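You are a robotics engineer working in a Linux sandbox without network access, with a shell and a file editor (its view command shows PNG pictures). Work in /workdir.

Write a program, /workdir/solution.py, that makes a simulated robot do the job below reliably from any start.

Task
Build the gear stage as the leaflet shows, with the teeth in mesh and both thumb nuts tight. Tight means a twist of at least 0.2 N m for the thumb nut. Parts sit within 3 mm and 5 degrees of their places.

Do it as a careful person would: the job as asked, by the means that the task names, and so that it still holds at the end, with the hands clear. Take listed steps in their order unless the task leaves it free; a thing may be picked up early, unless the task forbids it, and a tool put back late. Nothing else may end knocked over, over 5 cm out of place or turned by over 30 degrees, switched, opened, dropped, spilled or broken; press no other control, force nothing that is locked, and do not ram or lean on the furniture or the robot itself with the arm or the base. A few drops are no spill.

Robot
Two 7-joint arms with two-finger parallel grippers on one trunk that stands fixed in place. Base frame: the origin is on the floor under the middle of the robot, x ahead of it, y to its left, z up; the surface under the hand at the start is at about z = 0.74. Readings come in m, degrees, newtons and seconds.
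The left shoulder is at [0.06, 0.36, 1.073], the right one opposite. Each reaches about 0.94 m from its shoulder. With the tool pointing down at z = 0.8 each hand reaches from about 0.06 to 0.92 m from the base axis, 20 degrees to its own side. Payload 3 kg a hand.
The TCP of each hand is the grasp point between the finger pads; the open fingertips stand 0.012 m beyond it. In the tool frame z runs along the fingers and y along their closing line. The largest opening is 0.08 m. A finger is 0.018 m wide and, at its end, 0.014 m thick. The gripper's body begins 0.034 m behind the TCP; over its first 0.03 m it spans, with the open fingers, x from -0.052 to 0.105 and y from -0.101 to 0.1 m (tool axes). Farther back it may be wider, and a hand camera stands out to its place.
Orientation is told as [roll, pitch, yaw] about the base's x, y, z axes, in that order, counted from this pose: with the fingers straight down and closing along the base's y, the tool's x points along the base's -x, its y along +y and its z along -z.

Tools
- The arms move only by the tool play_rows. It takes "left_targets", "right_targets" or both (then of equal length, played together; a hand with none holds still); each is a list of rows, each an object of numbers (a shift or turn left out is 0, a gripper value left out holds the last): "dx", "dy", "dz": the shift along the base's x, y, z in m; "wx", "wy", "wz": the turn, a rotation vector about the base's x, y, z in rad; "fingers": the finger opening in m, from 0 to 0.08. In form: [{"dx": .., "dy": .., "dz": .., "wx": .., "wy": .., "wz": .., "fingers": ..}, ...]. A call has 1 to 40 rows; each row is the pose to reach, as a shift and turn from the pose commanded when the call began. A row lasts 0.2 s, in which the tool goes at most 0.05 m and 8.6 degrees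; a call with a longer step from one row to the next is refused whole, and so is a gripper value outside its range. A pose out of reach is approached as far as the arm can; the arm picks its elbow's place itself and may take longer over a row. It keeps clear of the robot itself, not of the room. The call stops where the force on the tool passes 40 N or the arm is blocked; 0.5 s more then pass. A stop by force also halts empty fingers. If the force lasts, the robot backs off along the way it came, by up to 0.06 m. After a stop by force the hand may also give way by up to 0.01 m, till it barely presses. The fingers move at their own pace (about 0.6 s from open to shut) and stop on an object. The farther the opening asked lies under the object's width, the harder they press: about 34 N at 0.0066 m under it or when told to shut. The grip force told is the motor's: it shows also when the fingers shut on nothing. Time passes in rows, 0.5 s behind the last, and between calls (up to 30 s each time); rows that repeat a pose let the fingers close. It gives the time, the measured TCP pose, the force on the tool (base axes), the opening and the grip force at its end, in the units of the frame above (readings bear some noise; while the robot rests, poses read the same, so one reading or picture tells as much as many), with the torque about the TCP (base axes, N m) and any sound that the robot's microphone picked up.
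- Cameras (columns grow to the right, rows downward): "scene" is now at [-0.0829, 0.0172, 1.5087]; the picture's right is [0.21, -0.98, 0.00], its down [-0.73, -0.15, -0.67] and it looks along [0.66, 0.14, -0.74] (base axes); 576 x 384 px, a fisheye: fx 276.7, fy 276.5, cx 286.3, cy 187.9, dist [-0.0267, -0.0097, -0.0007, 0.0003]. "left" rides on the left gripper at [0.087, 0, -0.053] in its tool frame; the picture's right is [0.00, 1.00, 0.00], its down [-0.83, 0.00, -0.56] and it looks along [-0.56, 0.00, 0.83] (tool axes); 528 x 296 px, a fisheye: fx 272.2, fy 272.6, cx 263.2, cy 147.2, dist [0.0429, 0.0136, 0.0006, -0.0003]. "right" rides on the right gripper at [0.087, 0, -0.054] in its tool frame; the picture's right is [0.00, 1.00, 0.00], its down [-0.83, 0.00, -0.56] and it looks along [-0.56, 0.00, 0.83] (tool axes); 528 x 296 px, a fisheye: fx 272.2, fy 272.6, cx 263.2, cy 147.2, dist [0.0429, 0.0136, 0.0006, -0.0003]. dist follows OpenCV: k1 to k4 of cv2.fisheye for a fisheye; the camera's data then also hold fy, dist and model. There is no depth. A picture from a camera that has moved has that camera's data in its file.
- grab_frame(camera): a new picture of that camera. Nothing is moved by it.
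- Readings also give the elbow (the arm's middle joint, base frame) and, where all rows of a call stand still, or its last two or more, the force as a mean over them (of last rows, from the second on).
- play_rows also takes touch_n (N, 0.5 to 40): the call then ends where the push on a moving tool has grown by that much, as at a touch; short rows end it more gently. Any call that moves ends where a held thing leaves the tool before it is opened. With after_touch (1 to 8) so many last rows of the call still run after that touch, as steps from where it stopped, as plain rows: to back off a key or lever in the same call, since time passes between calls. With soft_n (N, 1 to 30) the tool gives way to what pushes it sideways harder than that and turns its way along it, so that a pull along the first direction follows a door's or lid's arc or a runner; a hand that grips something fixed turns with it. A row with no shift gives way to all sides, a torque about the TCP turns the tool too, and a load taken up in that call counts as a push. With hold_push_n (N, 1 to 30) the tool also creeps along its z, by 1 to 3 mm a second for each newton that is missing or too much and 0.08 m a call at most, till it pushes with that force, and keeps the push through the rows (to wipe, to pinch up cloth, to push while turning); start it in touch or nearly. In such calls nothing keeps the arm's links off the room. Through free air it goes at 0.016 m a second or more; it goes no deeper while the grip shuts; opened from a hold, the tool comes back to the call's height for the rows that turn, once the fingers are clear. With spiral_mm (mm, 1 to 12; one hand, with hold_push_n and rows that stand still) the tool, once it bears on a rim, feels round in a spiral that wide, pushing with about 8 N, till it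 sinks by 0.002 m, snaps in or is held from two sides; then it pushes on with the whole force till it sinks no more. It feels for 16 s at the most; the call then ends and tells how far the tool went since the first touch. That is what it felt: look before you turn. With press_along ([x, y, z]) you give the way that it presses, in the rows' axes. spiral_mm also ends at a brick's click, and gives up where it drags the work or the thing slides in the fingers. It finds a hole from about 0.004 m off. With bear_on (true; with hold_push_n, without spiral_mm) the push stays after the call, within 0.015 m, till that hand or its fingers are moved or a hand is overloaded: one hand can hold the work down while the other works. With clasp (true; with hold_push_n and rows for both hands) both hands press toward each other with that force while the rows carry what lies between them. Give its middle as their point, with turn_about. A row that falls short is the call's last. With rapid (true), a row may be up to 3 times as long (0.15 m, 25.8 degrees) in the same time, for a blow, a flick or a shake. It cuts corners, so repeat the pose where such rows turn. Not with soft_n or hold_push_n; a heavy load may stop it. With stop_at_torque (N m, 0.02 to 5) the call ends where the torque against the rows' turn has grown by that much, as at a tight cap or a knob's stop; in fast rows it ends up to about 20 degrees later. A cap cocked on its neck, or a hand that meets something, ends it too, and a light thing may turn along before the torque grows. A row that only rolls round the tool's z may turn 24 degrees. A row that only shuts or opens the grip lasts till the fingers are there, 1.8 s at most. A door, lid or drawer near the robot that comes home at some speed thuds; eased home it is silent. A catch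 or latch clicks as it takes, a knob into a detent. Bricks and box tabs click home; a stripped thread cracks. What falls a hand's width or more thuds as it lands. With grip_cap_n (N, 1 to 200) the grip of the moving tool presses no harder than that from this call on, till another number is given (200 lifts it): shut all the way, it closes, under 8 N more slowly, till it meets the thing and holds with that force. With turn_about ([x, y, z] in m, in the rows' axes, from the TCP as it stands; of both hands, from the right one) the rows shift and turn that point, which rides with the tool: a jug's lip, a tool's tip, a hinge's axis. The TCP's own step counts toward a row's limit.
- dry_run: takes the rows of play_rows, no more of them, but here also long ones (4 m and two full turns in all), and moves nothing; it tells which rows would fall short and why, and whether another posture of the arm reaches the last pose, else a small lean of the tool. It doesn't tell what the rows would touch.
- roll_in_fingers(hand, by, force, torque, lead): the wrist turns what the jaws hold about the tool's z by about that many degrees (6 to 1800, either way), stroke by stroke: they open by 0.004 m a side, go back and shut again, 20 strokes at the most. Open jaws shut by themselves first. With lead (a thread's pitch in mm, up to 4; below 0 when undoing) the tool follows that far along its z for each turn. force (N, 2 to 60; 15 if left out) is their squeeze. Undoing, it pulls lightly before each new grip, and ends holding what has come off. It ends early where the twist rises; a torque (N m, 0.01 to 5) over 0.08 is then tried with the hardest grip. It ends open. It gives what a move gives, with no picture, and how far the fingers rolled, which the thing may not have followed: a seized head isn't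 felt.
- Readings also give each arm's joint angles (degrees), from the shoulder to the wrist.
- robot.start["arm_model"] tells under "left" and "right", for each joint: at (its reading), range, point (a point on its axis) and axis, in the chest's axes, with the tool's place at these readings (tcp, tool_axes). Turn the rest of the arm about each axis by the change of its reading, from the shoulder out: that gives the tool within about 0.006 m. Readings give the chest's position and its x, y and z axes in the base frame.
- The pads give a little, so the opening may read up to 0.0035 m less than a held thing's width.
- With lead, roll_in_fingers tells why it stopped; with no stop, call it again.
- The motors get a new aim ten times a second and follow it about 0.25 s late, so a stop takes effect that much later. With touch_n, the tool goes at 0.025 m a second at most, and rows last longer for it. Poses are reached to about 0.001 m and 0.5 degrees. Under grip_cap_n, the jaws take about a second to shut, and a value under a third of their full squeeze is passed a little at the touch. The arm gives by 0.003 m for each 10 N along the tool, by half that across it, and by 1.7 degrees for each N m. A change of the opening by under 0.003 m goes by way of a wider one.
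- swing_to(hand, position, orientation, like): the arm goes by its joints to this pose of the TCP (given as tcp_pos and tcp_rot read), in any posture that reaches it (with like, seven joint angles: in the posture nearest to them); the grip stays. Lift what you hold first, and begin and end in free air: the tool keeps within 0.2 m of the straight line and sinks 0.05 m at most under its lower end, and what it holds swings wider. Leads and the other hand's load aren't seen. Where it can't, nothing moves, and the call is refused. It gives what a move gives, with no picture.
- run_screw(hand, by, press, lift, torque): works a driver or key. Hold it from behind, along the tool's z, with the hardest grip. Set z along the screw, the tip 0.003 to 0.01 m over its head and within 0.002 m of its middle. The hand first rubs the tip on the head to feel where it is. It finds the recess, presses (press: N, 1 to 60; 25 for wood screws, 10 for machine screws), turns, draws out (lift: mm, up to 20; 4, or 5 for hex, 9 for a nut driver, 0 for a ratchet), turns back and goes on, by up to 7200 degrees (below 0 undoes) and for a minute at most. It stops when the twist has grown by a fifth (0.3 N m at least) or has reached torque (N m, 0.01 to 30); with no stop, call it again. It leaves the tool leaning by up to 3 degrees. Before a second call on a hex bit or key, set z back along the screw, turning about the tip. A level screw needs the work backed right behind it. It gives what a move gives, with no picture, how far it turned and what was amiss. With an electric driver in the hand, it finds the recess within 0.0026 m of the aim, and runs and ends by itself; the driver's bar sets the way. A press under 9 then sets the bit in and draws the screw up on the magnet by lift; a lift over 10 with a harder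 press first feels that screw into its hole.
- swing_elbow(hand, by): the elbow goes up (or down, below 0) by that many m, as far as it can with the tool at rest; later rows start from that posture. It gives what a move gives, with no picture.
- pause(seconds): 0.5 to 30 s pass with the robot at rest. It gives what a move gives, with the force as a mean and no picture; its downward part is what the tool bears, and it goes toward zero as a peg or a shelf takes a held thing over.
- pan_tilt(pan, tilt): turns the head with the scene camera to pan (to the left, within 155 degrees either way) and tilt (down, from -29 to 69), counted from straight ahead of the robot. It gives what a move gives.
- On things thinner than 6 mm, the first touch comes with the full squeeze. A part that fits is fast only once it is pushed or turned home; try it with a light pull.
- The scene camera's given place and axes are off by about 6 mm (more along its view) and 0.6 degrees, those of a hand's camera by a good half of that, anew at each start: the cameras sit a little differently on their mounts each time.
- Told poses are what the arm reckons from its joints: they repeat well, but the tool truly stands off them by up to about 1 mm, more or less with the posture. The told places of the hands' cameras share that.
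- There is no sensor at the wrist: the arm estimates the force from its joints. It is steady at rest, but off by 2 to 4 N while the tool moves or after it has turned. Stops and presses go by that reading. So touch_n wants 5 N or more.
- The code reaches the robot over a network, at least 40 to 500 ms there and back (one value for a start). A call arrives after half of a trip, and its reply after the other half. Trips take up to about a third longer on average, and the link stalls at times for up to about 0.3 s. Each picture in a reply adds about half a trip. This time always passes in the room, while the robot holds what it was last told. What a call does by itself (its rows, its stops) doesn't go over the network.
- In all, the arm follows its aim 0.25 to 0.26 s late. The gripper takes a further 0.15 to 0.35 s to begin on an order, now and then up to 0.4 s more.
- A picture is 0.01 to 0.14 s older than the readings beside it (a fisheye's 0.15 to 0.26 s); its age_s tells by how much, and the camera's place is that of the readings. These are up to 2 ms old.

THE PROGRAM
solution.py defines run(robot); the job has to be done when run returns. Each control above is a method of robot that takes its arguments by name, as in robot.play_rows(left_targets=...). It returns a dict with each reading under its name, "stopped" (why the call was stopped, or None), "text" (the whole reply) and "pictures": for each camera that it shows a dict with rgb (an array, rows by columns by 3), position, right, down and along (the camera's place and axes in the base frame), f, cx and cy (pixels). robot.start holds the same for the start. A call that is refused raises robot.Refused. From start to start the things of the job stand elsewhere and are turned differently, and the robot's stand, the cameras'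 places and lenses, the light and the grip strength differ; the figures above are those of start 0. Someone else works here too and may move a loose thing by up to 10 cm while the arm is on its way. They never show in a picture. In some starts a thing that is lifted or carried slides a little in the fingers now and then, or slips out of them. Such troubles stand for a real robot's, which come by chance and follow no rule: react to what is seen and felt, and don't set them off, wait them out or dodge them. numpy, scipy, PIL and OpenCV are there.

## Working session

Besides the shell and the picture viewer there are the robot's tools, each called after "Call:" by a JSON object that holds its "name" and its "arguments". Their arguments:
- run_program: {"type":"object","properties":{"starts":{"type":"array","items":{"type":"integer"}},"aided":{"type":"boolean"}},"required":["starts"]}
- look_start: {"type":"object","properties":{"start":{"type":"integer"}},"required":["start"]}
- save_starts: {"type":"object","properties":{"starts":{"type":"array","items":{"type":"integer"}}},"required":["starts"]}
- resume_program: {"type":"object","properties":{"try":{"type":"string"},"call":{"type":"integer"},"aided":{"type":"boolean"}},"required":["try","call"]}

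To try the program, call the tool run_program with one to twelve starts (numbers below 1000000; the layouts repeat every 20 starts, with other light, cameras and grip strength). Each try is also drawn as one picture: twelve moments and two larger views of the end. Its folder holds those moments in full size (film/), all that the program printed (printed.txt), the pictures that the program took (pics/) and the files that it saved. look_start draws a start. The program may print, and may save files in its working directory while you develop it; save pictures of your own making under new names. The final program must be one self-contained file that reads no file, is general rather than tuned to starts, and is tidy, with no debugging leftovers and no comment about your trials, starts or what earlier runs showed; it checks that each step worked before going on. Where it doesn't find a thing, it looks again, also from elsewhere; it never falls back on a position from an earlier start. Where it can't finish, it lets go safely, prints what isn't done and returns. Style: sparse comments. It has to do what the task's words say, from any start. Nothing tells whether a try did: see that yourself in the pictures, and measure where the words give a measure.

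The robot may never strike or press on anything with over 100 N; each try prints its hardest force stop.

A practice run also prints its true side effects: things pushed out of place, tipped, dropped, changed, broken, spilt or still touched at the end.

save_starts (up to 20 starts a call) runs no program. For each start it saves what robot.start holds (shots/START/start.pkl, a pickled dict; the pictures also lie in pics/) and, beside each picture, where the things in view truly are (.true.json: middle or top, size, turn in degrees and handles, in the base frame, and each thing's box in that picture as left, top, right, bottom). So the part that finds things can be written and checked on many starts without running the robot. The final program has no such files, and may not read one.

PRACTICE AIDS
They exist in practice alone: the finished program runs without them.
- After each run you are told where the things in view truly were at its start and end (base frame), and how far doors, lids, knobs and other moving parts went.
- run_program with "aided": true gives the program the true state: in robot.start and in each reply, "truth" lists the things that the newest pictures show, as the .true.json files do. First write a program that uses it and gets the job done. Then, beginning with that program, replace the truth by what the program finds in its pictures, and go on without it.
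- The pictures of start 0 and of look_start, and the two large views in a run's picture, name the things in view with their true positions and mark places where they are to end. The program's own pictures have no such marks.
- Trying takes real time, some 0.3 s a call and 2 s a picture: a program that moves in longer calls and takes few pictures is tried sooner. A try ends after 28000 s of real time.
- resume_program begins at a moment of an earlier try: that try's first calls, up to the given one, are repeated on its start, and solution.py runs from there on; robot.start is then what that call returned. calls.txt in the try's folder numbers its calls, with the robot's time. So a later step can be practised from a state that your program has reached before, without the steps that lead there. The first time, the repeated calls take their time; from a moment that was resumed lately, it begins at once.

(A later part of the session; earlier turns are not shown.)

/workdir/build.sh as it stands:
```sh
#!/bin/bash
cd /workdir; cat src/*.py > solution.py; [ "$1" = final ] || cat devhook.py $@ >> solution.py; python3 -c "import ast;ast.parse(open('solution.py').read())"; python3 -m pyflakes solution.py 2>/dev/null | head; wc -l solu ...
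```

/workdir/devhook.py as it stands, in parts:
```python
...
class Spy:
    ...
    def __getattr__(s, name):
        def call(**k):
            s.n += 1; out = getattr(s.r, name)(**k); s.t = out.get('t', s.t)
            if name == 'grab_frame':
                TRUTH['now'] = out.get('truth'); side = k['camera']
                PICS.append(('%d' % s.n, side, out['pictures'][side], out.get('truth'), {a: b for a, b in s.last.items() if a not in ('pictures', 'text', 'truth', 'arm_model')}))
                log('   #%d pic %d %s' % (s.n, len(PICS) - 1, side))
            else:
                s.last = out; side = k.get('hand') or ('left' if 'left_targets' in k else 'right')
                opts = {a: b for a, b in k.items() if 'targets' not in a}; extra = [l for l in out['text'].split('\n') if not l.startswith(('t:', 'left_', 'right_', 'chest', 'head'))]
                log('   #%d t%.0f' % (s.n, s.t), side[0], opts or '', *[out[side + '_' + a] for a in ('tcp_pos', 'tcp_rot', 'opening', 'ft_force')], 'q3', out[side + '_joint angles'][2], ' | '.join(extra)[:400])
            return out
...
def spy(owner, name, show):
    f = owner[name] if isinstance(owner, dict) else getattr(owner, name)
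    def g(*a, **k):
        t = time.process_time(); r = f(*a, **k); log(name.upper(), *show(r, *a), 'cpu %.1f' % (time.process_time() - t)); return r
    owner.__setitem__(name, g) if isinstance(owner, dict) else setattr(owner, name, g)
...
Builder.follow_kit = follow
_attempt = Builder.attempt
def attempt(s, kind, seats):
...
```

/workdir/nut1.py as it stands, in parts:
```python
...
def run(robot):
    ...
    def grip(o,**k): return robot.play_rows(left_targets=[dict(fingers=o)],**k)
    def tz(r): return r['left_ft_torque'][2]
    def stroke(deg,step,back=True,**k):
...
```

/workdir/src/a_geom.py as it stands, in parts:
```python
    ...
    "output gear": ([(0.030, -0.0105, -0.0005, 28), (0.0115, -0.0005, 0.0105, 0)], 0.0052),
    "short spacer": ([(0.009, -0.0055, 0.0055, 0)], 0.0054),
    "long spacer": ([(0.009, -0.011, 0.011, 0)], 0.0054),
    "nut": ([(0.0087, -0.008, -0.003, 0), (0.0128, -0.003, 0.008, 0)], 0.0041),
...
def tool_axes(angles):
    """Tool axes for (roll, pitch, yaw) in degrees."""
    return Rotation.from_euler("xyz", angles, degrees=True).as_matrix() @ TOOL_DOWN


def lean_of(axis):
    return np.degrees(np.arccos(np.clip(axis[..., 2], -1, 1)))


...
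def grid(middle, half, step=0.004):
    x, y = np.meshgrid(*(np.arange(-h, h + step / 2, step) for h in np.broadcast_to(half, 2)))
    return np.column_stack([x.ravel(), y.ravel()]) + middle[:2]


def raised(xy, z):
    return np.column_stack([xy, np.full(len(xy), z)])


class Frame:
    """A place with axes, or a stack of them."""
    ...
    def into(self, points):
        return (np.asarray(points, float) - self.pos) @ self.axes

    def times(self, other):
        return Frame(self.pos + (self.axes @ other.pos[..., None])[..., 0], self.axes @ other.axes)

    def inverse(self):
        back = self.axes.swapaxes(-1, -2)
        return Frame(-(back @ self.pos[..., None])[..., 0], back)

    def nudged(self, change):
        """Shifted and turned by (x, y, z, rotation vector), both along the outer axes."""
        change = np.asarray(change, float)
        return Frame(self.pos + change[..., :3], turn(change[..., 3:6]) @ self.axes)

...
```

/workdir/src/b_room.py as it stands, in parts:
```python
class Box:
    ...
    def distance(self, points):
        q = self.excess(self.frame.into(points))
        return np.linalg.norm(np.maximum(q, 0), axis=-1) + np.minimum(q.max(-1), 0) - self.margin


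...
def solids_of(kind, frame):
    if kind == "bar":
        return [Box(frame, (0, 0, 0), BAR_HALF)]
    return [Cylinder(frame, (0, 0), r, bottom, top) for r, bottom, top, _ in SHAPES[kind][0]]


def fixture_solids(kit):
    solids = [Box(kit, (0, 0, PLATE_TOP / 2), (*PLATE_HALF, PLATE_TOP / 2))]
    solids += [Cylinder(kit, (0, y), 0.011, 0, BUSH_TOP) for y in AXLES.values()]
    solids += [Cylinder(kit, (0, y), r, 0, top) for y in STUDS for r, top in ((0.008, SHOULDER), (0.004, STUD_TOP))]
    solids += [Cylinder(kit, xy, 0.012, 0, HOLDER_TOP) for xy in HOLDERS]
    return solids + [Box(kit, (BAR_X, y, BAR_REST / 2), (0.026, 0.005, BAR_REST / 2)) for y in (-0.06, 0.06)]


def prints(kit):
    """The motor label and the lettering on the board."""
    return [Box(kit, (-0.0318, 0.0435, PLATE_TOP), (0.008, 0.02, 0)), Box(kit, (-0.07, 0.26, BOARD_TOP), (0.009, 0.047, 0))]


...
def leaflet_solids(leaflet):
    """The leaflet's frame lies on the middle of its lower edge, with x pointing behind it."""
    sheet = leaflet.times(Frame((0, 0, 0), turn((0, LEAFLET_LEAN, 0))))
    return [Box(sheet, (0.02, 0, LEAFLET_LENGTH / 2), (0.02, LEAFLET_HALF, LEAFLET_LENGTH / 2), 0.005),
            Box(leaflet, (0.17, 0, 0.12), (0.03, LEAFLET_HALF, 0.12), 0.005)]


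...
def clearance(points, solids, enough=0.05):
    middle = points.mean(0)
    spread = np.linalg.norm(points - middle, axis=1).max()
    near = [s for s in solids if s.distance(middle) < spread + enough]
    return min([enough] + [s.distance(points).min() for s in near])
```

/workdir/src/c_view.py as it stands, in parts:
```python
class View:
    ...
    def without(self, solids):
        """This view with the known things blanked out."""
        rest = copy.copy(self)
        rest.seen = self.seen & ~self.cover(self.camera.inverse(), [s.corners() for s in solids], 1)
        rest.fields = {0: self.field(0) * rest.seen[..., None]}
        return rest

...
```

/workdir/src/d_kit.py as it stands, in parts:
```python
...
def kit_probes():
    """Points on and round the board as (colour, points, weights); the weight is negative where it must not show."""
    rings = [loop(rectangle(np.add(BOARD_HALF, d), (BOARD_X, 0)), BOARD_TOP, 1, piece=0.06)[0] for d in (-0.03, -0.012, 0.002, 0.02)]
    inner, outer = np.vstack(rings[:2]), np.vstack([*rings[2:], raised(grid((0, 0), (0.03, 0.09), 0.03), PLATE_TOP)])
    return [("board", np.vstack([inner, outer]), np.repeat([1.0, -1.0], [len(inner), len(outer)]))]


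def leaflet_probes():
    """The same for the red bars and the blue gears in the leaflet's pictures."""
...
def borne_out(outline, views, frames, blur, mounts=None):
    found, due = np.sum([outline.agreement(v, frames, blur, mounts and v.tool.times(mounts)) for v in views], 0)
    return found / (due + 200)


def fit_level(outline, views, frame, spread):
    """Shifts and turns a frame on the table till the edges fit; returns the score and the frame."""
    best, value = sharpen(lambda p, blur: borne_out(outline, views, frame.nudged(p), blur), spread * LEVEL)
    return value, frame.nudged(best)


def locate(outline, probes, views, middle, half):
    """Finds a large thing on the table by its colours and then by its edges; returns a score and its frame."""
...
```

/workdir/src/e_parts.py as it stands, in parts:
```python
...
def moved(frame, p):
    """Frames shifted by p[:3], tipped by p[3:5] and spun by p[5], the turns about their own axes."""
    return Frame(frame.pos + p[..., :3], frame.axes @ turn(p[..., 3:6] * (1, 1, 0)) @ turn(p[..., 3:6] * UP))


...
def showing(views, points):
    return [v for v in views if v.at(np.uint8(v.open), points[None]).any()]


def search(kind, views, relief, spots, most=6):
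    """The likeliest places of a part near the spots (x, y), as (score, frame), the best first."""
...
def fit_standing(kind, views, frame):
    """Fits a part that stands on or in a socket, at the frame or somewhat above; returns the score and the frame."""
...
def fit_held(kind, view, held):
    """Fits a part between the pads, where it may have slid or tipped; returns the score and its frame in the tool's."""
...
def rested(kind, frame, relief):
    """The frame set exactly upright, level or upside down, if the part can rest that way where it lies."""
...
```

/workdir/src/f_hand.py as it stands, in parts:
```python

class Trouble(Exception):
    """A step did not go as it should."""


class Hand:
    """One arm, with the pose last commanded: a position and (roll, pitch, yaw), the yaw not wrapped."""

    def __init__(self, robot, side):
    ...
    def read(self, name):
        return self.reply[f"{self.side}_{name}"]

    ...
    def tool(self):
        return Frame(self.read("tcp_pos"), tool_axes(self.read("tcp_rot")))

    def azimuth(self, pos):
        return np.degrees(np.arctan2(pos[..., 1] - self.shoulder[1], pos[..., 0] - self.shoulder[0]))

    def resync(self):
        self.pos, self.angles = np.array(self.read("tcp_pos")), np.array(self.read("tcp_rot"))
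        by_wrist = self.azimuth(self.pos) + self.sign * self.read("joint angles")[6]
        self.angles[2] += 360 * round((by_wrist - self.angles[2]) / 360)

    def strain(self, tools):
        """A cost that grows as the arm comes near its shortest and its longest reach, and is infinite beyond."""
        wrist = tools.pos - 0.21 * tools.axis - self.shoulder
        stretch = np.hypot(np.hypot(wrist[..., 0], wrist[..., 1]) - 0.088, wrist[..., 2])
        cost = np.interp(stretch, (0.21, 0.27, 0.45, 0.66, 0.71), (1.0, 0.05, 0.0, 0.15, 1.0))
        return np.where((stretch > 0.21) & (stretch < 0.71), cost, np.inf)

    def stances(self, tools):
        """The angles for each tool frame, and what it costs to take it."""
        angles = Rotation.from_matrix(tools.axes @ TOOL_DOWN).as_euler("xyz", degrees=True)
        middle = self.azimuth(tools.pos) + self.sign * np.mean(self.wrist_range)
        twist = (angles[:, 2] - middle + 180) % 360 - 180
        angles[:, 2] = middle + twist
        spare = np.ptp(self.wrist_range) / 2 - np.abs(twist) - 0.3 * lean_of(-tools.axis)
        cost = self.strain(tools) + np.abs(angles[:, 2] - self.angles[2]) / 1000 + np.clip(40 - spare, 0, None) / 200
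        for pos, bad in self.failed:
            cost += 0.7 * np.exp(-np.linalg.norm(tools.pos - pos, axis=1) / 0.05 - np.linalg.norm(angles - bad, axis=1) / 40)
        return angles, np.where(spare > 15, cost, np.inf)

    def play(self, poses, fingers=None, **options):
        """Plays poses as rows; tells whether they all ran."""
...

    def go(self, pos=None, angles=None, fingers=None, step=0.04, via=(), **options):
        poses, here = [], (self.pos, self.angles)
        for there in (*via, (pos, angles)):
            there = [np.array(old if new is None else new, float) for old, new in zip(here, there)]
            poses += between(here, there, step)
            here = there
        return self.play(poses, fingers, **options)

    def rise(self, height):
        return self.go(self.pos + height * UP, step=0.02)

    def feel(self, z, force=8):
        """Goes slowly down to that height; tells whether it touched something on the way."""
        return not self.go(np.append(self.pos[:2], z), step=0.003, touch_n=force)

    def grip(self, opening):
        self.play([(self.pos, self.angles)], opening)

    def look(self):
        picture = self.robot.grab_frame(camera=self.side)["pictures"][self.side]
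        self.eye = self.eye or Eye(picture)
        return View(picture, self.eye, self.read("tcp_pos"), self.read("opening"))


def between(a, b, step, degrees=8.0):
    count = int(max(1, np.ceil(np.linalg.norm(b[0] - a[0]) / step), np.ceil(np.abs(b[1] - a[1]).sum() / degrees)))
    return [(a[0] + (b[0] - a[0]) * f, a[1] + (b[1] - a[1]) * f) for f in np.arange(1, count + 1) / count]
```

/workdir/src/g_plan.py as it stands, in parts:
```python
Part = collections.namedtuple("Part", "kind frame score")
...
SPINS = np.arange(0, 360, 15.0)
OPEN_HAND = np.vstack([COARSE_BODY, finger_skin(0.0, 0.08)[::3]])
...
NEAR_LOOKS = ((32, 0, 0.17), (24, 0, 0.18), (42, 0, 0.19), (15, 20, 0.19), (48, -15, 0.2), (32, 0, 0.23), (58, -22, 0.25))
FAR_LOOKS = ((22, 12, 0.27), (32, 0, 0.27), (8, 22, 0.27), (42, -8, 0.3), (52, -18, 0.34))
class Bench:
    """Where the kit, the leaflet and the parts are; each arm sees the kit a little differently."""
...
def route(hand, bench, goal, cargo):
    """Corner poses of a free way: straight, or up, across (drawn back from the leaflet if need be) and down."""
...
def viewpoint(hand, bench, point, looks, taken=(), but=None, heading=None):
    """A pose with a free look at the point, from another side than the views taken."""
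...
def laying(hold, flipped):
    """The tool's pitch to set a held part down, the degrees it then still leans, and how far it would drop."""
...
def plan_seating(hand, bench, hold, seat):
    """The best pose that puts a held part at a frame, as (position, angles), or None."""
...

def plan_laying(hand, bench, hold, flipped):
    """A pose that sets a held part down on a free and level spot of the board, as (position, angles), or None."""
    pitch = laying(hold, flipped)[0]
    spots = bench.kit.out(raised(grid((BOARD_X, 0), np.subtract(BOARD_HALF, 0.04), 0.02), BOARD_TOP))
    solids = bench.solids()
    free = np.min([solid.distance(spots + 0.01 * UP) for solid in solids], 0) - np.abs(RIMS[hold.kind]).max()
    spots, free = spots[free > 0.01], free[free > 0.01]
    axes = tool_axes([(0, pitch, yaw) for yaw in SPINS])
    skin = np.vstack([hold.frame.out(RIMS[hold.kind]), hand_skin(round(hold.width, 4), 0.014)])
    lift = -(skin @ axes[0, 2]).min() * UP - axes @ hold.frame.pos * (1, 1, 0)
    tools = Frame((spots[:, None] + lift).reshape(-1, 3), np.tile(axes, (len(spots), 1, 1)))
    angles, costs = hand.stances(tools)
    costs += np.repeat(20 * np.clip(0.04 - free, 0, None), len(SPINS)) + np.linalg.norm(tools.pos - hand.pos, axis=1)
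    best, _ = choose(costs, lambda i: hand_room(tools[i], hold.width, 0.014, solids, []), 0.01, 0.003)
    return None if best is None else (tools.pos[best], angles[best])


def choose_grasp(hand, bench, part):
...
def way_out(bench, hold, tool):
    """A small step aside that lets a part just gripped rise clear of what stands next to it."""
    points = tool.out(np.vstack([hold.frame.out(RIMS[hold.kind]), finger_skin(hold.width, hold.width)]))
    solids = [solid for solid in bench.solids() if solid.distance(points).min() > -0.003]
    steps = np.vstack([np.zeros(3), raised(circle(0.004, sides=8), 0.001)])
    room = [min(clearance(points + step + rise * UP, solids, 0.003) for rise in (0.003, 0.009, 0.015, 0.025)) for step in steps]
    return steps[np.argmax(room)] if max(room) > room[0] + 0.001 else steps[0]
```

```bash
cd /workdir
awk '/^   #/ && /q3/ {for(i=1;i<=NF;i++) if($i=="q3") q=$(i+1); print $1,$3,q}' runs/011_start44/log.txt | awk '{if ($2!=s || ($3-l>12) || (l-$3>12)) printf "%s%s:%s ", $1,$2,$3; s=$2; l=$3}'; echo; sed -n 1,50p runs/011_start44/log.txt | cut -c1-120
```

```text
#1l:-0.5 #2r:9.3 #5l:-34.4 #6r:-0.5 #22r:13.8 #24l:-3.5 #38l:38.3 #42l:18.0 #61l:6.8 #77l:23.3 #93l:11.7 #107l:-22.3 #108r:39.5 #110r:55.7 #112r:41.2 #116r:48.2 #120r:36.0 #122r:62.7 #124r:18.6 #125l:6.9 #145l:-13.3 #146r:32.5 #148r:44.7 #151r:41.2 #155r:70.5 #156r:98.6 #159r:116.8 #165r:100.0 #167r:54.0 #168l:9.5 #170l:25.0 #186l:18.4 #202l:28.3 #218l:42.0 #220l:18.2 #234l:41.7 #242r:120.3 #244r:133.8 #250r:121.2 #251r:87.8 #262r:92.5 #263r:128.9 #267r:118.6 #270r:137.0 #276r:124.6 #277r:110.6 #289r:131.4 #293r:117.7 #296r:110.1 #302r:104.3 #304r:86.3 #306r:71.1 #308r:57.8 #310r:42.0 #316r:55.6 #322r:51.6 #324r:65.8 #330r:65.4 #331r:80.2 #333r:97.1 #342r:75.2 #343r:53.6 #344r:34.4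 #347r:77.6 #348r:23.7 
   #1 t3 l  [0.4207, 0.2499, 1.1] [-0.1, 4.9, -0.1] 0.08 [0.2, 0.0, -1.0] q3 -0.5 left joints allow a turn about the too
   #2 t4 r  [0.4197, -0.2501, 1.1002] [-0.2, 4.6, -0.1] 0.08 [4.0, 0.1, 0.0] q3 9.3 right joints allow a turn about the 
   #3 pic 0 left
   #4 pic 1 right
LOCATE 0.9537 [ 0.3972 -0.0736  0.74  ] 0.5362 cpu 1.5
LOCATE 0.7718 [ 0.6232 -0.2075  0.74  ] 2.1072 cpu 0.6
   #5 t10 l  [0.4208, 0.6202, 1.04] [-0.1, -0.1, 0.0] 0.08 [-0.4, -0.5, 0.2] q3 -34.4 left joints allow a turn about the
   #6 t12 r  [0.3822, -0.3746, 0.9345] [0.2, 22.0, 0.2] 0.08 [3.9, 0.8, 0.3] q3 -0.5 right joints allow a turn about the
   #7 pic 2 right
   #8 t15 r  [0.5725, -0.3718, 0.9285] [0.0, 12.3, 0.1] 0.08 [2.1, 0.6, -0.5] q3 -0.1 right joints allow a turn about th
   #9 pic 3 right
   #10 t17 r  [0.5701, -0.1612, 0.9284] [-0.1, 12.2, 0.1] 0.08 [2.9, 1.0, 1.0] q3 9.0 right joints allow a turn about th
   #11 pic 4 right
   #12 t20 r  [0.33, -0.1645, 0.9284] [0.1, 12.0, 0.0] 0.08 [3.0, 0.1, 0.1] q3 15.4 right joints allow a turn about the 
   #13 pic 5 right
   #14 t23 r  [0.3857, -0.0665, 0.8809] [0.0, 0.1, -30.1] 0.08 [0.4, 1.1, -3.8] q3 25.2 right joints allow a turn about 
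   #15 pic 6 right
   #16 t26 r  [0.3877, -0.0829, 0.8804] [-0.1, 0.1, 45.1] 0.08 [6.9, 2.4, 2.0] q3 25.9 right joints allow a turn about t
   #17 pic 7 right
   #18 t30 r  [0.404, -0.0857, 0.8808] [0.1, 0.1, 119.9] 0.08 [9.5, 2.7, 6.5] q3 26.7 right joints allow a turn about th
   #19 pic 8 right
   #20 t33 r  [0.4099, -0.0706, 0.8805] [0.2, 0.1, -165.0] 0.08 [10.7, 1.0, 7.2] q3 30.6 right joints allow a turn about
   #21 pic 9 right
CALIBRATE 0.5645 [ 0.405 -0.08   0.74 ] -0.1789 mount [-4.4828 -0.0353  9.8123] err [ -0.  -0. -50.] tilt 0 None cpu 1.4
   #22 t40 r  [0.4183, -0.5542, 1.0213] [0.1, 0.1, 23.3] 0.08 [4.4, 0.8, 1.3] q3 13.8 right joints allow a turn about th
   #23 t42 r  [0.4197, -0.6201, 1.0397] [0.2, 0.1, 0.0] 0.08 [2.6, 0.0, 0.6] q3 12.4 right joints allow a turn about the
   #24 t46 l  [0.3776, 0.2264, 0.9349] [-0.2, 21.7, -0.1] 0.08 [0.2, -0.3, -1.8] q3 -3.5 left joints allow a turn about 
   #25 pic 10 left
   #26 t48 l  [0.5676, 0.2284, 0.9294] [0.1, 11.9, 0.1] 0.08 [0.0, -0.4, -2.1] q3 -5.6 left joints allow a turn about th
   #27 pic 11 left
   #28 t51 l  [0.5394, 0.0178, 0.9249] [0.2, 0.1, -0.1] 0.08 [1.1, -1.8, -1.9] q3 2.0 left joints allow a turn about the
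   #29 pic 12 left
   #30 t54 l  [0.3288, 0.0165, 0.9295] [0.2, 11.9, 0.1] 0.08 [-0.4, 0.2, -1.2] q3 10.7 left joints allow a turn about th
   #31 pic 13 left
   #32 t57 l  [0.3857, -0.0805, 0.8804] [0.0, 0.1, 29.8] 0.08 [0.1, -0.9, 0.5] q3 4.5 left joints allow a turn about the
   #33 pic 14 left
   #34 t60 l  [0.3874, -0.0633, 0.8809] [-0.2, 0.0, -45.1] 0.08 [-1.4, 1.2, -3.4] q3 15.4 left joints allow a turn about
   #35 pic 15 left
   #36 t64 l  [0.404, -0.0618, 0.8804] [0.2, 0.0, -119.8] 0.08 [-1.9, 2.4, -4.4] q3 26.1 left joints allow a turn about 
   #37 pic 16 left
   #38 t67 l  [0.4107, -0.077, 0.8813] [-0.1, 0.1, 164.8] 0.08 [-4.2, 2.5, -4.1] q3 38.3 left joints allow a turn about 
   #39 pic 17 left
CALIBRATE 0.5628 [ 0.4048 -0.0804  0.74  ] -0.0044 mount [ 3.5633  0.9841 -8.2289] err [ -0.2  -0.4 -50. ] tilt 0 None c
SCAN output gear 
      output gear 0.29 [ 0.4792 -0.4182  0.7563] lean 11 err [-0.8 -0.2  0.3] tilt 11 
      output gear 0.04 [ 0.4646 -0.3968  0.7641] lean 133 err [-15.4  21.2   8.1] tilt 11 cpu 2.5
SCAN double gear 
      double gear 0.26 [0.4475 0.2503 0.7577] lean 13 err [-0.5 -0.7  0.7] tilt 14 
      double gear 0.04 [0.4276 0.2654 0.7549] lean 156 err [-20.4  14.4  -2.1] tilt 14 
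      double gear 0.04 [0.4346 0.2427 0.7779] lean 60 err [-13.4  -8.3  20.9] tilt 14 cpu 6.9
```

```bash
cd /workdir && python3 - <<'EOF'
import re
p='src/f_hand.py'; s=open(p).read()
s=s.replace('''    def resync(self):''','''    def easy_yaw(self, pos):
        """The yaw at which the wrist is in the middle of its range."""
        return self.azimuth(pos) + self.sign * np.mean(self.wrist_range)

    def resync(self):''')
s=s.replace("middle = self.azimuth(tools.pos) + self.sign * np.mean(self.wrist_range)","middle = self.easy_yaw(tools.pos)")
s=s.replace("def go(self, pos=None, angles=None, fingers=None, step=0.04, via=(), **options):","def go(self, pos=None, angles=None, fingers=None, step=0.04, degrees=8, via=(), **options):")
s=s.replace("poses += between(here, there, step)","poses += between(here, there, step, degrees)")
s=s.replace("def between(a, b, step, degrees=8.0):","def between(a, b, step, degrees):")
s=s.replace('''    def grip(self, opening):
        self.play([(self.pos, self.angles)], opening)
''','''    def grip(self, opening, **options):
        self.play([(self.pos, self.angles)], opening, **options)

    def grips(self, width):
        return -0.0045 < self.read("opening") - width < 0.002

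    def raise_elbow(self):
        if abs(self.read("joint angles")[2]) > 60:
            self.reply = self.robot.swing_elbow(hand=self.side, by=0.15)
''')
s=s.replace('''class Trouble(Exception):
    """A step did not go as it should."""
''','''class Trouble(Exception):
    """A step did not go as it should."""


class Stuck(Exception):
    """The job cannot go on."""
''')
open(p,'w').write(s)
p='src/g_plan.py'; s=open(p).read()
s=s.replace('''def plan_laying(hand, bench, hold, flipped):
    """A pose that sets a held part down on a free and level spot of the board, as (position, angles), or None."""''','''def plan_laying(hand, bench, hold, flipped, hands):
    """A pose that sets a held part on a free spot of the board that the hands reach, as (position, angles), or None."""''')
s=s.replace('''    costs += np.repeat(20 * np.clip(0.04 - free, 0, None), len(SPINS)) + np.linalg.norm(tools.pos - hand.pos, axis=1)
''','''    remote = sum(other.strain(Frame(spots, TOOL_DOWN)).clip(0, 1) for other in hands)
    costs += np.repeat(20 * np.clip(0.04 - free, 0, None) + remote, len(SPINS)) + np.linalg.norm(tools.pos - hand.pos, axis=1)
''')
open(p,'w').write(s)
EOF
cat > src/h_job.py <<'EOF'


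def seat_of(kind, xy, foot):
    return Frame((*xy, foot + HALVES[kind]))


# The leaflet's steps: a kind of part, the places along the plate that take one, and the height of its foot there.
STEPS = [(kind, [seat_of(kind, (0, y), foot) for y in places]) for kind, places, foot in (
    ("pin", AXLES.values(), PIN_FOOT),
    ("pinion", [AXLES["motor"]], BUSH_TOP), ("short spacer", [AXLES["output"]], BUSH_TOP),
    ("double gear", [AXLES["middle"]], BUSH_TOP), ("output gear", [AXLES["output"]], BUSH_TOP + 0.011),
    ("long spacer", [AXLES["motor"]], BUSH_TOP + 0.010), ("short spacer", [AXLES["middle"]], BUSH_TOP + 0.021),
    ("bar", [0.0], SHOULDER), ("nut", STUDS, SHOULDER + 0.008))]
HOLDER_SEATS = [seat_of("pin", xy, BOARD_TOP) for xy in HOLDERS]
THREAD, THREAD_PITCH, STROKE, NUT_GRIP, TIGHT = 0.0075, 0.00125, 175, 28, 0.2
SEEN = 0.22


def family(kind):
    return ("long spacer", "short spacer") if "spacer" in kind else (kind,)


class Crew:
    """Both arms: one works while the other waits at its side."""

    def __init__(self, robot):
        self.robot, self.hands = robot, [Hand(robot, side) for side in ("left", "right")]
        self.hand, self.out, self.kits, self.bench, self.hold = None, list(self.hands), {}, None, None

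    def use(self, hand):
        self.park(but=hand)
        self.hand, self.out, self.bench.kit = hand, [hand], self.kits[hand]

    def park(self, but=None):
        for self.hand in [hand for hand in self.out if hand is not but]:
            self.travel((0.42, 0.62 * self.hand.sign, 1.04), (0, 0, 0))
            self.out.remove(self.hand)

    def handiest(self, point, goal=None):
        """The hand for a thing at the point that is to go to the goal."""
        def cost(hand):
            here, there = hand.strain(Frame([point, point if goal is None else goal], TOOL_DOWN))
            failures = sum(np.linalg.norm(pos - point) < 0.06 for pos, _ in hand.failed)
            return min(here, 5 + np.linalg.norm(point - hand.shoulder)) + min(there, 2) + 0.6 * failures + 0.1 * (hand is not self.hand)

        return min(self.hands, key=cost)

    def holding(self):
        return self.hold is not None and self.hand.grips(self.hold.width)

    def check_hold(self):
        if self.hold and not self.holding():
            raise Trouble(f"the {self.hold.kind} is not in the fingers")

    def check(self, done, what):
        self.check_hold()
        if not done:
            raise Trouble(f"{what} ({self.hand.reply['stopped'] or 'out of reach'})")

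    def cargo(self):
        return [self.hold.frame.out(RIMS[self.hold.kind])] if self.hold else []

    def travel(self, pos, angles, fingers=None):
        hand, goal = self.hand, (np.array(pos, float), np.array(angles, float))
        done = hand.go(*goal, via=route(hand, self.bench, goal, self.cargo()), fingers=fingers)
        if not done and (self.holding() or not self.hold):
            hand.failed.append(goal)
        self.check(done, "the way was not free")
        hand.raise_elbow()

    def lift(self):
        """Straight up, till the hand and what it holds are above the studs."""
        height = TABLE_Z + STUD_TOP + 0.02 - self.hand.tool.out(np.vstack([OPEN_HAND, *self.cargo()]))[:, 2].min()
        self.check(height < 0.002 or self.hand.rise(height), "the lift was stopped")

    def let_go(self):
        self.hand.grip(self.hand.read("opening") + 0.011)
        self.hold = None

    def look_at(self, point, looks, taken=(), **options):
        for _ in range(3):
            pose = viewpoint(self.hand, self.bench, point, looks, taken, **options)
            try:
                self.travel(*pose, fingers=0.08)
                return self.hand.look()
            except Trouble as trouble:
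                print(trouble)
                self.lift()
        raise Trouble(f"no look at {np.round(point, 2)}")

    def shift_kit(self, kit):
        change = kit.times(self.bench.kit.inverse())
        self.kits = {hand: change.times(old) for hand, old in self.kits.items()}
        self.bench.kit = kit


class Finder(Crew):
    """Finds the kit, the leaflet and the parts."""

    def __init__(self, robot):
        super().__init__(robot)
        self.hints = []

    def find_kit(self):
        views = []
        for x, pitch in ((0.42, 5), (0.52, -5), (0.36, 15)):
            for hand in self.hands:
                hand.go((x, 0.25 * hand.sign, 1.1), (0, pitch, 0), fingers=0.08, via=[(np.append(hand.pos[:2], 1.08), None)])
            views += [hand.look() for hand in self.hands]
            kit_score, kit = locate(KIT_OUTLINE, kit_probes(), views, (0.52, 0), (0.2, 0.3))
            leaflet_score, leaflet = locate(LEAFLET_OUTLINE, leaflet_probes(), views, kit.out((0.31, 0, 0)), (0.12, 0.3))
            if kit_score > 0.65 and leaflet_score > 0.4:
                self.bench, self.kits = Bench(kit, leaflet), dict.fromkeys(self.hands, kit)
                return
        raise Stuck("the kit and its leaflet were not found")

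    def overview(self, heading):
        """Views of this hand's half of the table."""
        sign = self.hand.sign
        points = self.bench.kit.out([(x, y * sign, BOARD_TOP) for x, y in ((-0.04, 0.3), (0.2, 0.3), (0.2, 0.09), (-0.04, 0.09))])
        return [self.look_at(point, FAR_LOOKS, heading=heading * sign) for point in points]

    def calibrate(self, views):
        plate = self.bench.kit.out((0, 0, PLATE_TOP))
        for looks in (NEAR_LOOKS[:3], NEAR_LOOKS[3:]):
            views = views + [self.look_at(plate, looks, heading=self.hand.sign * yaw) for yaw in (30, -45, -120, -195)]
            score, self.kits[self.hand] = calibrate(views, self.bench.kit)
            if score > 0.35:
                return
        raise Stuck("the gear plate is not clearly seen")

    def take_stock(self):
        self.find_kit()
        views = []
        for hand in self.hands[::-1]:
            self.use(hand)
            views += self.overview(0)
            self.calibrate(views[-4:])
        bench = self.bench
        bench.kit = self.kits[self.hand]
        bench.leaflet = fit_level(LEAFLET_OUTLINE, views[1:3] + views[5:7], bench.leaflet, 0.004)[1]
        self.note([Part("pin", bench.kit.times(seat), 1.0) for seat in HOLDER_SEATS], 3)
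        self.note([Part("bar", bench.kit.times(seat_of("bar", (BAR_X, 0), BAR_REST)), 1.0)], 1)
        spots = self.table_spots()
        spots = spots[fixture_solids(bench.kit)[0].distance(raised(spots, TABLE_Z + 0.01)) > 0.005]
        for kind, count in (("output gear", 1), ("double gear", 1), ("pinion", 1), ("short spacer", 3), ("nut", 2)):
            self.note(self.scan(kind, views, spots, count + 2), count)

    def refit_kit(self):
        """Looks where the plate is now, since the board may have been shifted."""
        plate, views = self.bench.kit.out((0, 0, PLATE_TOP)), []
        self.use(self.handiest(plate))
        for _ in range(3):
            views.append(self.look_at(plate, NEAR_LOOKS, views))
        score, kit = fit_level(KIT_OUTLINE, [view.without(self.bench.parts()) for view in views], self.bench.kit, 0.003)
        if score < 0.3:
            score, kit = locate(KIT_OUTLINE, kit_probes(), views + self.overview(0), plate, 0.12)
            score -= 0.3
        if score >= 0.3:
            self.shift_kit(kit)

    def table_spots(self):
        spots = raised(grid(self.bench.kit.out((0.07, 0, 0)), (0.28, 0.52)), TABLE_Z + 0.015)
        local = self.bench.leaflet.into(spots)
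        reached = np.isfinite([hand.strain(Frame(spots + (shift, 0, 0), TOOL_DOWN)) for hand in self.hands for shift in (0, -0.08)])
        return spots[((local[:, 0] < 0) | (np.abs(local[:, 1]) > LEAFLET_HALF)) & reached.any(0), :2]

    def note(self, parts, count):
        """Keeps all as hints, and the likely ones as things in the way."""
        self.hints = parts + self.hints
        self.bench.loose += [part for rank, part in enumerate(parts) if rank < count or part.score > SEEN]

    def forget(self, part):
        self.hints = [other for other in self.hints if other is not part]
        self.bench.loose = [other for other in self.bench.loose if other is not part]

    def sockets(self, kind):
        """The frames, in the kit's, where a part of that kind could stand in a hole or on a pin or stud."""
        def stack(y):
            return [(name, seat) for name, seat in self.bench.built if abs(seat.pos[1] - y) < 0.001]

        if kind == "pin":
            return HOLDER_SEATS + [seat for seat in STEPS[0][1] if not stack(seat.pos[1])]
        if kind == "bar":
            return STEPS[-2][1]
        if kind == "nut":
            return [seat for seat in STEPS[-1][1] if not stack(seat.pos[1])]
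        feet = {y: max([BUSH_TOP] + [seat.pos[2] + HALVES[name] for name, seat in stack(y) if name != "pin"]) for y in AXLES.values()}
        return [seat_of(kind, (0, y), foot) for y, foot in {**feet, **dict.fromkeys(STUDS, SHOULDER)}.items()]

    def scan(self, kind, views, spots, most, close=False):
        """New parts of the kind's family near the spots, the likeliest first."""
        bench = self.bench
        relief, found = bench.relief(), []
        others = [] if close else fixture_solids(bench.kit)[1:] + prints(bench.kit) + leaflet_solids(bench.leaflet)[:1] + bench.parts()
        masked = [view.without(others) for view in views]
        for name in family(kind):
            found += [Part(name, rested(name, frame, relief), score) for score, frame in search(name, masked, relief, spots, most)]
            for frame in map(bench.kit.times, self.sockets(name)):
                near = showing(views, frame.pos[None])
                taken = any(np.linalg.norm(part.frame.pos - frame.pos) < 0.01 for part in bench.loose)
                if near and not taken and np.linalg.norm(spots - frame.pos[:2], axis=1).min() < 0.005:
                    score, frame = fit_standing(name, near, frame)
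                    found += [Part(name, frame, score + 0.05)] if score > SEEN - 0.05 else []
        parts = []
        for part in sorted(found, key=lambda part: -part.score):
            if all(np.linalg.norm(part.frame.pos - other.frame.pos) > 0.015 for other in parts):
                parts.append(part)
        return parts[:most]

    def look_around(self, kind, point):
        point = np.append(point[:2], TABLE_Z + 0.015)
        self.use(self.handiest(point))
        views = [self.look_at(point, FAR_LOOKS)]
        views.append(self.look_at(point, FAR_LOOKS, views))
        spots = self.table_spots()
        self.note(self.scan(kind, views, spots[np.linalg.norm(spots - point[:2], axis=1) < 0.14], 2), 0)

    def survey(self, kind, heading):
        views = []
        for hand in sorted(self.hands, key=lambda hand: hand is not self.hand):
            self.use(hand)
            views += self.overview(heading)
        self.note(self.scan(kind, views, self.table_spots(), 3), 0)

    def inspect(self, hint):
        """The part that close looks from two sides show at the hint, or None."""
        views, point = [], hint.frame.pos
        for _ in range(4):
            views.append(self.look_at(point, NEAR_LOOKS, views, but=hint))
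            if len(views) > 1:
                self.forget(hint)
                parts = self.scan(hint.kind, views[-2:], grid(point, 0.018, 0.003), 1, close=True)
                if not parts or parts[0].score < 0.1:
                    return None
                if parts[0].score > SEEN + 0.05 and fit_standing(parts[0].kind, views[-1:], parts[0].frame)[0] > 0.1:
                    self.note(parts, 1)
                    return parts[0]
        return None

    def nearest_seat(self, seats, part):
        return min(seats, key=lambda seat: np.linalg.norm(self.bench.kit.out(seat.pos) - part.frame.pos))

    def find(self, kind, seats):
        """A part of that kind, seen from close by the hand that is best placed to take it to one of the seats."""
        checked = []
        for heading in (None, 0, -60, 50):
            if heading is not None:
                self.survey(kind, heading)
            while hints := [part for part in self.hints if part.kind in family(kind) and part not in checked]:
                hint = min(hints, key=lambda part: part.kind != kind)
                expected = hint in self.bench.loose
                self.use(self.handiest(hint.frame.pos, self.bench.kit.out(self.nearest_seat(seats, hint).pos)))
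                part = self.inspect(hint)
                if part is None and expected:
                    self.look_around(kind, hint.frame.pos)
                elif part and part.kind == kind:
                    return part
                checked.append(part)
        raise Stuck(f"no {kind} was found")


class Builder(Finder):
    """Picks the parts up and puts them in their places."""

    def __init__(self, robot):
        super().__init__(robot)
        self.undone = [kind for kind, seats in STEPS for _ in seats]

    def reach_for(self, part):
        """Brings the open fingers round a part; returns the hold that they will have."""
        hand, grasp = self.hand, choose_grasp(self.hand, self.bench, part)
        if grasp is None:
            hand.failed.append((part.frame.pos, hand.angles))
            raise Trouble(f"the {hand.side} hand cannot grip it where it lies")
        pos, angles = grasp.pose
        self.travel(pos + 0.07 * UP, angles, fingers=grasp.opening)
        self.check(hand.go(pos + 0.03 * UP, step=0.02), "the way down was not free")
        if hand.feel(pos[2]):
            hand.rise(0.0007)
            if hand.pos[2] > pos[2] + 0.003:
                hand.failed.append(grasp.pose)
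                raise Trouble("the fingers met something on their way down")
        self.forget(part)
        return grasp.hold

    def pick(self, part):
        hand = self.hand
        self.hold = self.reach_for(part)
        hand.grip(0.0)
        self.check_hold()
        step = way_out(self.bench, self.hold, hand.tool)
        self.check(not step.any() or hand.go(hand.pos + step), "it is caught")
        self.lift()

    def reckon(self, view):
        """Updates the hold by a view of the fingers."""
        score, frame = fit_held(self.hold.kind, view, self.hold.frame)
        if score > 0.1:
            self.hold = self.hold._replace(frame=frame)

    def follow_kit(self, view):
        held = solids_of(self.hold.kind, view.tool.times(self.hold.frame))
        views, kit = [view.without(self.bench.parts() + held)], self.bench.kit
        score, fit = fit_level(KIT_OUTLINE, views, kit, 0.003)
        if score > 0.3 and score > borne_out(KIT_OUTLINE, views, kit[None], 0)[0] + 0.2:
            self.shift_kit(fit)

    def insert(self, seat, mouth):
        """Lowers the held part till it stands at the seat; at the height of the mouth its hole or its foot must find its way."""
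        hand, kind, first = self.hand, self.hold.kind, self.hold
        pose = plan_seating(hand, self.bench, first, self.bench.kit.times(seat))
        if pose is None:
            raise Trouble("it cannot be put in as it is held")
        depth = mouth - (seat.pos[2] - HALVES[kind])
        self.travel(pose[0] + (depth + 0.022) * UP, pose[1])
        view = hand.look()
        self.reckon(view)
        self.follow_kit(view)
        goal = self.bench.kit.times(seat)
        axes = goal.times(Frame((0, 0, 0), self.bench.kit.axes.T @ tool_axes(pose[1]) @ first.frame.axes)).axes @ self.hold.frame.axes.T
        angles = hand.stances(Frame([pose[0]], [axes]))[0][0]
        pos, lowest = goal.pos - axes @ self.hold.frame.pos, (goal.pos - axes @ first.frame.pos)[2]
        self.check(hand.go(pos + (depth + 0.008) * UP, angles, step=0.01), "the way down was not free")
        searches = 0
        for _ in range(12):
            hand.feel(min(lowest, pos[2]) - 0.003)
            self.check_hold()
            if hand.tool.out(self.hold.frame.pos)[2] > goal.pos[2] + 0.002:
                self.reckon(hand.look())
            short = hand.tool.out(self.hold.frame.pos)[2] - goal.pos[2]
            if short < 0.002:
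                return
            if "gear" in kind and short < 0.013:
                hand.rise(0.0025)
                hand.go(angles=hand.angles + (0, 0, 2.2))
            elif searches < 2:
                searches += 1
                hand.play([(hand.pos, hand.angles)] * 3, hold_push_n=10, spiral_mm=2 + 2 * searches, press_along=[0, 0, -1])
            else:
                break
        raise Trouble(f"it stops {short * 1000:.0f} mm above its place")

    def lay_down(self):
        """Sets the held part down where it can be gripped anew from above."""
        hand, hold, bench = self.hand, self.hold, self.bench
        if hold.kind == "pin":
            seats = [seat for seat in HOLDER_SEATS if clearance(bench.kit.out([seat.pos]), bench.parts()) > 0.01]
            seats = [seat for seat in seats if plan_seating(hand, bench, hold, bench.kit.times(seat))]
            if seats:
                self.insert(seats[0], HOLDER_TOP)
                return self.leave(bench.kit.out(seats[0].pos))
        pose = plan_laying(hand, bench, hold, laying(hold, True)[1] < laying(hold, False)[1] - 20, self.hands)
        if pose is None:
            raise Stuck(f"there is no room to set the {hold.kind} down")
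        self.travel(pose[0] + 0.06 * UP, pose[1])
        self.check(hand.go(pose[0] + 0.016 * UP, step=0.02), "the way down was not free")
        hand.feel(pose[0][2] - 0.003, force=6)
        return self.leave(hand.tool.out(hold.frame.pos))

    def leave(self, pos):
        part = Part(self.hold.kind, Frame(pos), 1.0)
        self.let_go()
        self.note([part], 1)
        return part

    def turn_nut(self, degrees, pos, pace):
        """Grips the nut, turns it clockwise and lets go; returns the twist that the letting go relieved."""
        hand, width = self.hand, GRIPS["nut"][1]
        hand.grip(0.0, grip_cap_n=NUT_GRIP)
        if not hand.grips(width):
            raise Trouble("it is not between the fingers")
        self.check(hand.go(pos, hand.angles - (0, 0, degrees), degrees=pace), "the turn was stopped")
        wound = hand.read("ft_torque")[2]
        hand.grip(width + 0.011)
        return wound - hand.read("ft_torque")[2]

    def screw(self, seat, height):
        """Runs the nut between the open fingers down from that height, till they slip on it, and measures its twist."""
        hand, sink, twist = self.hand, THREAD_PITCH * STROKE / 360, 0.0
        low = np.append(hand.pos[:2], TABLE_Z + seat.pos[2] + GRIPS["nut"][0])
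        start = (0, 0, hand.easy_yaw(low) + STROKE / 2)
        for _ in range(4):
            self.check(hand.go(low + height * UP, start), "the turn was stopped")
            for level in np.arange(height, -0.001, -sink):
                self.check(hand.go(angles=start, degrees=22), "the turn was stopped")
                self.turn_nut(STROKE, low + max(level - sink, 0) * UP, 22)
            # The fingers bear the most twist on a flat of the knurl, so short turns try every phase.
            for _ in range(14):
                twist = max(twist, self.turn_nut(2.3, low, 1.2))
                if twist > TIGHT + 0.02:
                    return
            height = 0.001
        if twist < TIGHT / 2:
            raise Trouble("it does not get tight")
        if twist < TIGHT:
            print(f"Not sure that a nut is tight: the fingers slip on it at {twist:.2f} N m.")

    def seated(self, part):
        """Whether a look, or more from other sides, shows the part where it was left."""
        views = [self.hand.look()]
        while True:
            score, frame = fit_standing(part.kind, views, part.frame)
            off = frame.pos - part.frame.pos
            if score > 0.12 and np.hypot(*off[:2]) < 0.0025 and -0.004 < off[2] < 0.0025:
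                return True
            if len(views) == 3:
                return False
            views.append(self.look_at(part.frame.pos, NEAR_LOOKS, views, but=part))

    def attempt(self, kind, seats):
        """Fetches a part and brings it nearer to its place; returns the seat if it is now there."""
        part = self.find(kind, seats)
        seat, height = self.nearest_seat(seats, part), THREAD * (kind == "nut")
        off, upright = self.bench.kit.into(part.frame.pos) - seat.pos, lean_of(part.frame.axis) < 1
        if not upright or np.hypot(*off[:2]) > 0.0025 or off[2] > height + 0.002:
            self.pick(part)
            if not self.hold.plain or not upright and kind in ("nut", *family("spacer")):
                self.lay_down()
                return self.lift()
            mouth = BUSH_TOP if kind == "pin" else STUD_TOP if kind in ("bar", "nut") else PIN_TOP
            self.insert(seat.nudged([0, 0, height, 0, 0, 0]), mouth)
            part = self.leave(self.bench.kit.out(seat.pos))
        elif kind == "nut":
            self.reach_for(part)
            part, height = Part(kind, self.bench.kit.times(seat), 1.0), max(off[2], 0)
            self.note([part], 1)
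        if kind == "nut":
            self.screw(seat, height)
        self.lift()
        if not self.seated(part):
            raise Trouble("it is not seen in its place")
        self.forget(part)
        return seat

    def recover(self):
        """Leaves the hand empty and clear, and looks for what may have moved."""
        lost, place = None if self.holding() else self.hold, self.hand.pos
        if lost:
            self.let_go()
        self.lift()
        if self.hold:
            self.lay_down()
            self.lift()
        if lost:
            self.look_around(lost.kind, place)
        else:
            self.refit_kit()

    def install(self, kind, seats):
        upset = False
        for _ in range(10):
            try:
                if upset:
                    self.recover()
                upset, seat = False, self.attempt(kind, seats)
                if seat:
                    return seat
            except (Trouble, self.robot.Refused) as trouble:
                print(f"{kind}: {trouble}")
                upset = True
        raise Stuck(f"the {kind} would not go in its place")

    def build(self):
        self.take_stock()
        for kind, seats in STEPS:
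            free = list(seats)
            while free:
                seat = self.install(kind, free)
                free.remove(seat)
                self.bench.built.append((kind, seat))
                self.undone.remove(kind)

    def finish(self):
        """Sets down what is still held and takes the hands clear."""
        def set_down():
            if self.holding():
                self.lift()
                self.lay_down()

        def open_fingers():
            if self.hold:
                self.let_go()

        for step in (set_down, open_fingers, self.lift, self.park) if self.bench and self.hand else ():
            try:
                step()
            except (Stuck, Trouble, self.robot.Refused) as problem:
                print(problem)


def run(robot):
    builder = Builder(robot)
    try:
        builder.build()
        print("The gear stage is built.")
    except (Stuck, Trouble, robot.Refused) as problem:
        print(f"Stopped: {problem}. Not in place: {', '.join(builder.undone)}.")
    finally:
        builder.finish()
EOF
python3 - <<'EOF'
p='/workdir/devhook.py'; s=open(p).read()
s=s.replace("'chest', 'head'))]","'chest', 'head', 'left joints', 'right joints', 'stops so far'))]")
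s=s.replace("_attempt = Builder.attempt","spy(Builder, 'turn_nut', lambda r, s, d, *a: (d, r))\nspy(Finder, 'refit_kit', lambda r, s: (s.bench.kit.pos, s.bench.kit.yaw))\n_attempt = Builder.attempt")
open(p,'w').write(s)
EOF
./build.sh
```

```text
1628 solution.py
```

Call:
{"name": "run_program", "arguments": {"starts": [26,5], "aided": true}}

```text
start 26: the program ran to its end; ended at 67 s after 42 calls; force stops 0; side effects: none; picture: runs/015_start26/film.png
truly, at the start (base frame, m): axle pin middle [0.59, 0.04, 0.778], turned -90.0 degrees; axle pin middle [0.59, 0.09, 0.778], turned -90.0 degrees; axle pin middle [0.59, 0.14, 0.778], turned -90.0 degrees; brass pinion middle [0.42, 0.193, 0.753], turned 136.0 degrees; double gear middle [0.669, 0.169, 0.755], turned -41.0 degrees; output gear middle [0.478, -0.364, 0.759], turned -46.0 degrees; short spacer middle [0.386, -0.063, 0.754], turned 54.0 degrees; short spacer middle [0.539, -0.234, 0.754], turned 158.0 degrees; long spacer middle [0.674, -0.028, 0.748], turned -91.0 degrees; bridge bar middle [0.585, -0.13, 0.765], turned -90.0 degrees; thumb nut middle [0.637, -0.35, 0.757], turned -7.0 degrees; thumb nut middle [0.354, -0.267, 0.75], turned 46.0 degrees; gear plate middle [0.455, -0.13, 0.79], turned -90.0 degrees; gear kit board middle [0.505, -0.13, 0.754], turned -90.0 degrees; gear stage leaflet middle [0.821, -0.133, 0.873], turned -83.0 degrees
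truly, at the end (base frame, m): axle pin middle [0.59, 0.04, 0.778], turned -90.0 degrees; axle pin middle [0.59, 0.09, 0.778], turned -90.0 degrees; axle pin middle [0.59, 0.14, 0.778], turned -90.0 degrees; brass pinion middle [0.42, 0.193, 0.753], turned 136.0 degrees; double gear middle [0.669, 0.169, 0.755], turned -41.0 degrees; output gear middle [0.478, -0.364, 0.759], turned -46.0 degrees; short spacer middle [0.386, -0.063, 0.754], turned 54.0 degrees; short spacer middle [0.539, -0.234, 0.754], turned 158.0 degrees; long spacer middle [0.674, -0.028, 0.748], turned -91.0 degrees; bridge bar middle [0.585, -0.13, 0.765], turned -90.0 degrees; thumb nut middle [0.637, -0.35, 0.757], turned -7.0 degrees; thumb nut middle [0.354, -0.267, 0.75], turned 46.0 degrees
.mean(0) for v in views).T
                        ~~~~^^^^^^^^^^^^^^^^^^^^^^^^^^^^^^^^^^^^^^^^
  File "solution.py", line 288, in at
    return lookup(image, self.pixels(self.camera.into(points)))
  File "solution.py", line 333, in lookup
    return cv2.remap(image, np.float32(pixels), None, cv2.INTER_LINEAR)
           ~~~~~~~~~^^^^^^^^^^^^^^^^^^^^^^^^^^^^^^^^^^^^^^^^^^^^^^^^^^^
cv2.error: OpenCV(4.12.0) /io/opencv/modules/imgproc/src/imgwarp.cpp:1713: error: (-215:Assertion failed) dst.cols < SHRT_MAX && dst.rows < SHRT_MAX && src.cols < SHRT_MAX && src.rows < SHRT_MAX in function 'remap'


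t 66 calls 42 pics 18 cpu 6 mem 363

start 5: the program ran to its end; ended at 770 s after 388 calls; force stops 0; side effects: none; picture: runs/015_start5/film.png
truly, at the start (base frame, m): axle pin middle [0.54, 0.19, 0.778], turned -90.0 degrees; axle pin middle [0.54, 0.24, 0.778], turned -90.0 degrees; axle pin middle [0.54, 0.29, 0.778], turned -90.0 degrees; brass pinion middle [0.691, 0.282, 0.745], turned 111.0 degrees; double gear middle [0.42, 0.305, 0.759], turned -116.0 degrees; output gear middle [0.577, -0.291, 0.759], turned -151.0 degrees; short spacer middle [0.482, -0.127, 0.754], turned -135.0 degrees; short spacer middle [0.489, 0.158, 0.754], turned 113.0 degrees; long spacer middle [0.33, 0.31, 0.76], turned -99.0 degrees; bridge bar middle [0.535, 0.02, 0.765], turned -90.0 degrees; thumb nut middle [0.322, -0.189, 0.757], turned 77.0 degrees; thumb nut middle [0.568, -0.138, 0.757], turned 127.0 degrees; gear stage leaflet middle [0.758, 0.014, 0.873], turned -78.0 degrees; gear kit board middle [0.455, 0.02, 0.754], turned -90.0 degrees; gear plate middle [0.405, 0.02, 0.79], turned -90.0 degrees
truly, at the end (base frame, m): axle pin middle [0.404, 0.064, 0.792], turned -91.0 degrees; axle pin middle [0.404, 0.021, 0.792], turned -46.0 degrees; axle pin middle [0.403, -0.021, 0.792], turned -91.0 degrees; brass pinion middle [0.404, 0.063, 0.782], turned 164.0 degrees; double gear middle [0.404, 0.021, 0.787], turned -101.0 degrees; output gear middle [0.403, -0.021, 0.798], turned -151.0 degrees; long spacer middle [0.404, 0.063, 0.798], turned -56.0 degrees; bridge bar middle [0.404, 0.022, 0.814], turned -91.0 degrees; thumb nut middle [0.405, 0.109, 0.826], turned 57.0 degrees; thumb nut middle [0.403, -0.067, 0.826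], turned 107.0 degrees
The gear stage is built.
t 770 calls 388 pics 69 cpu 49 mem 527
```

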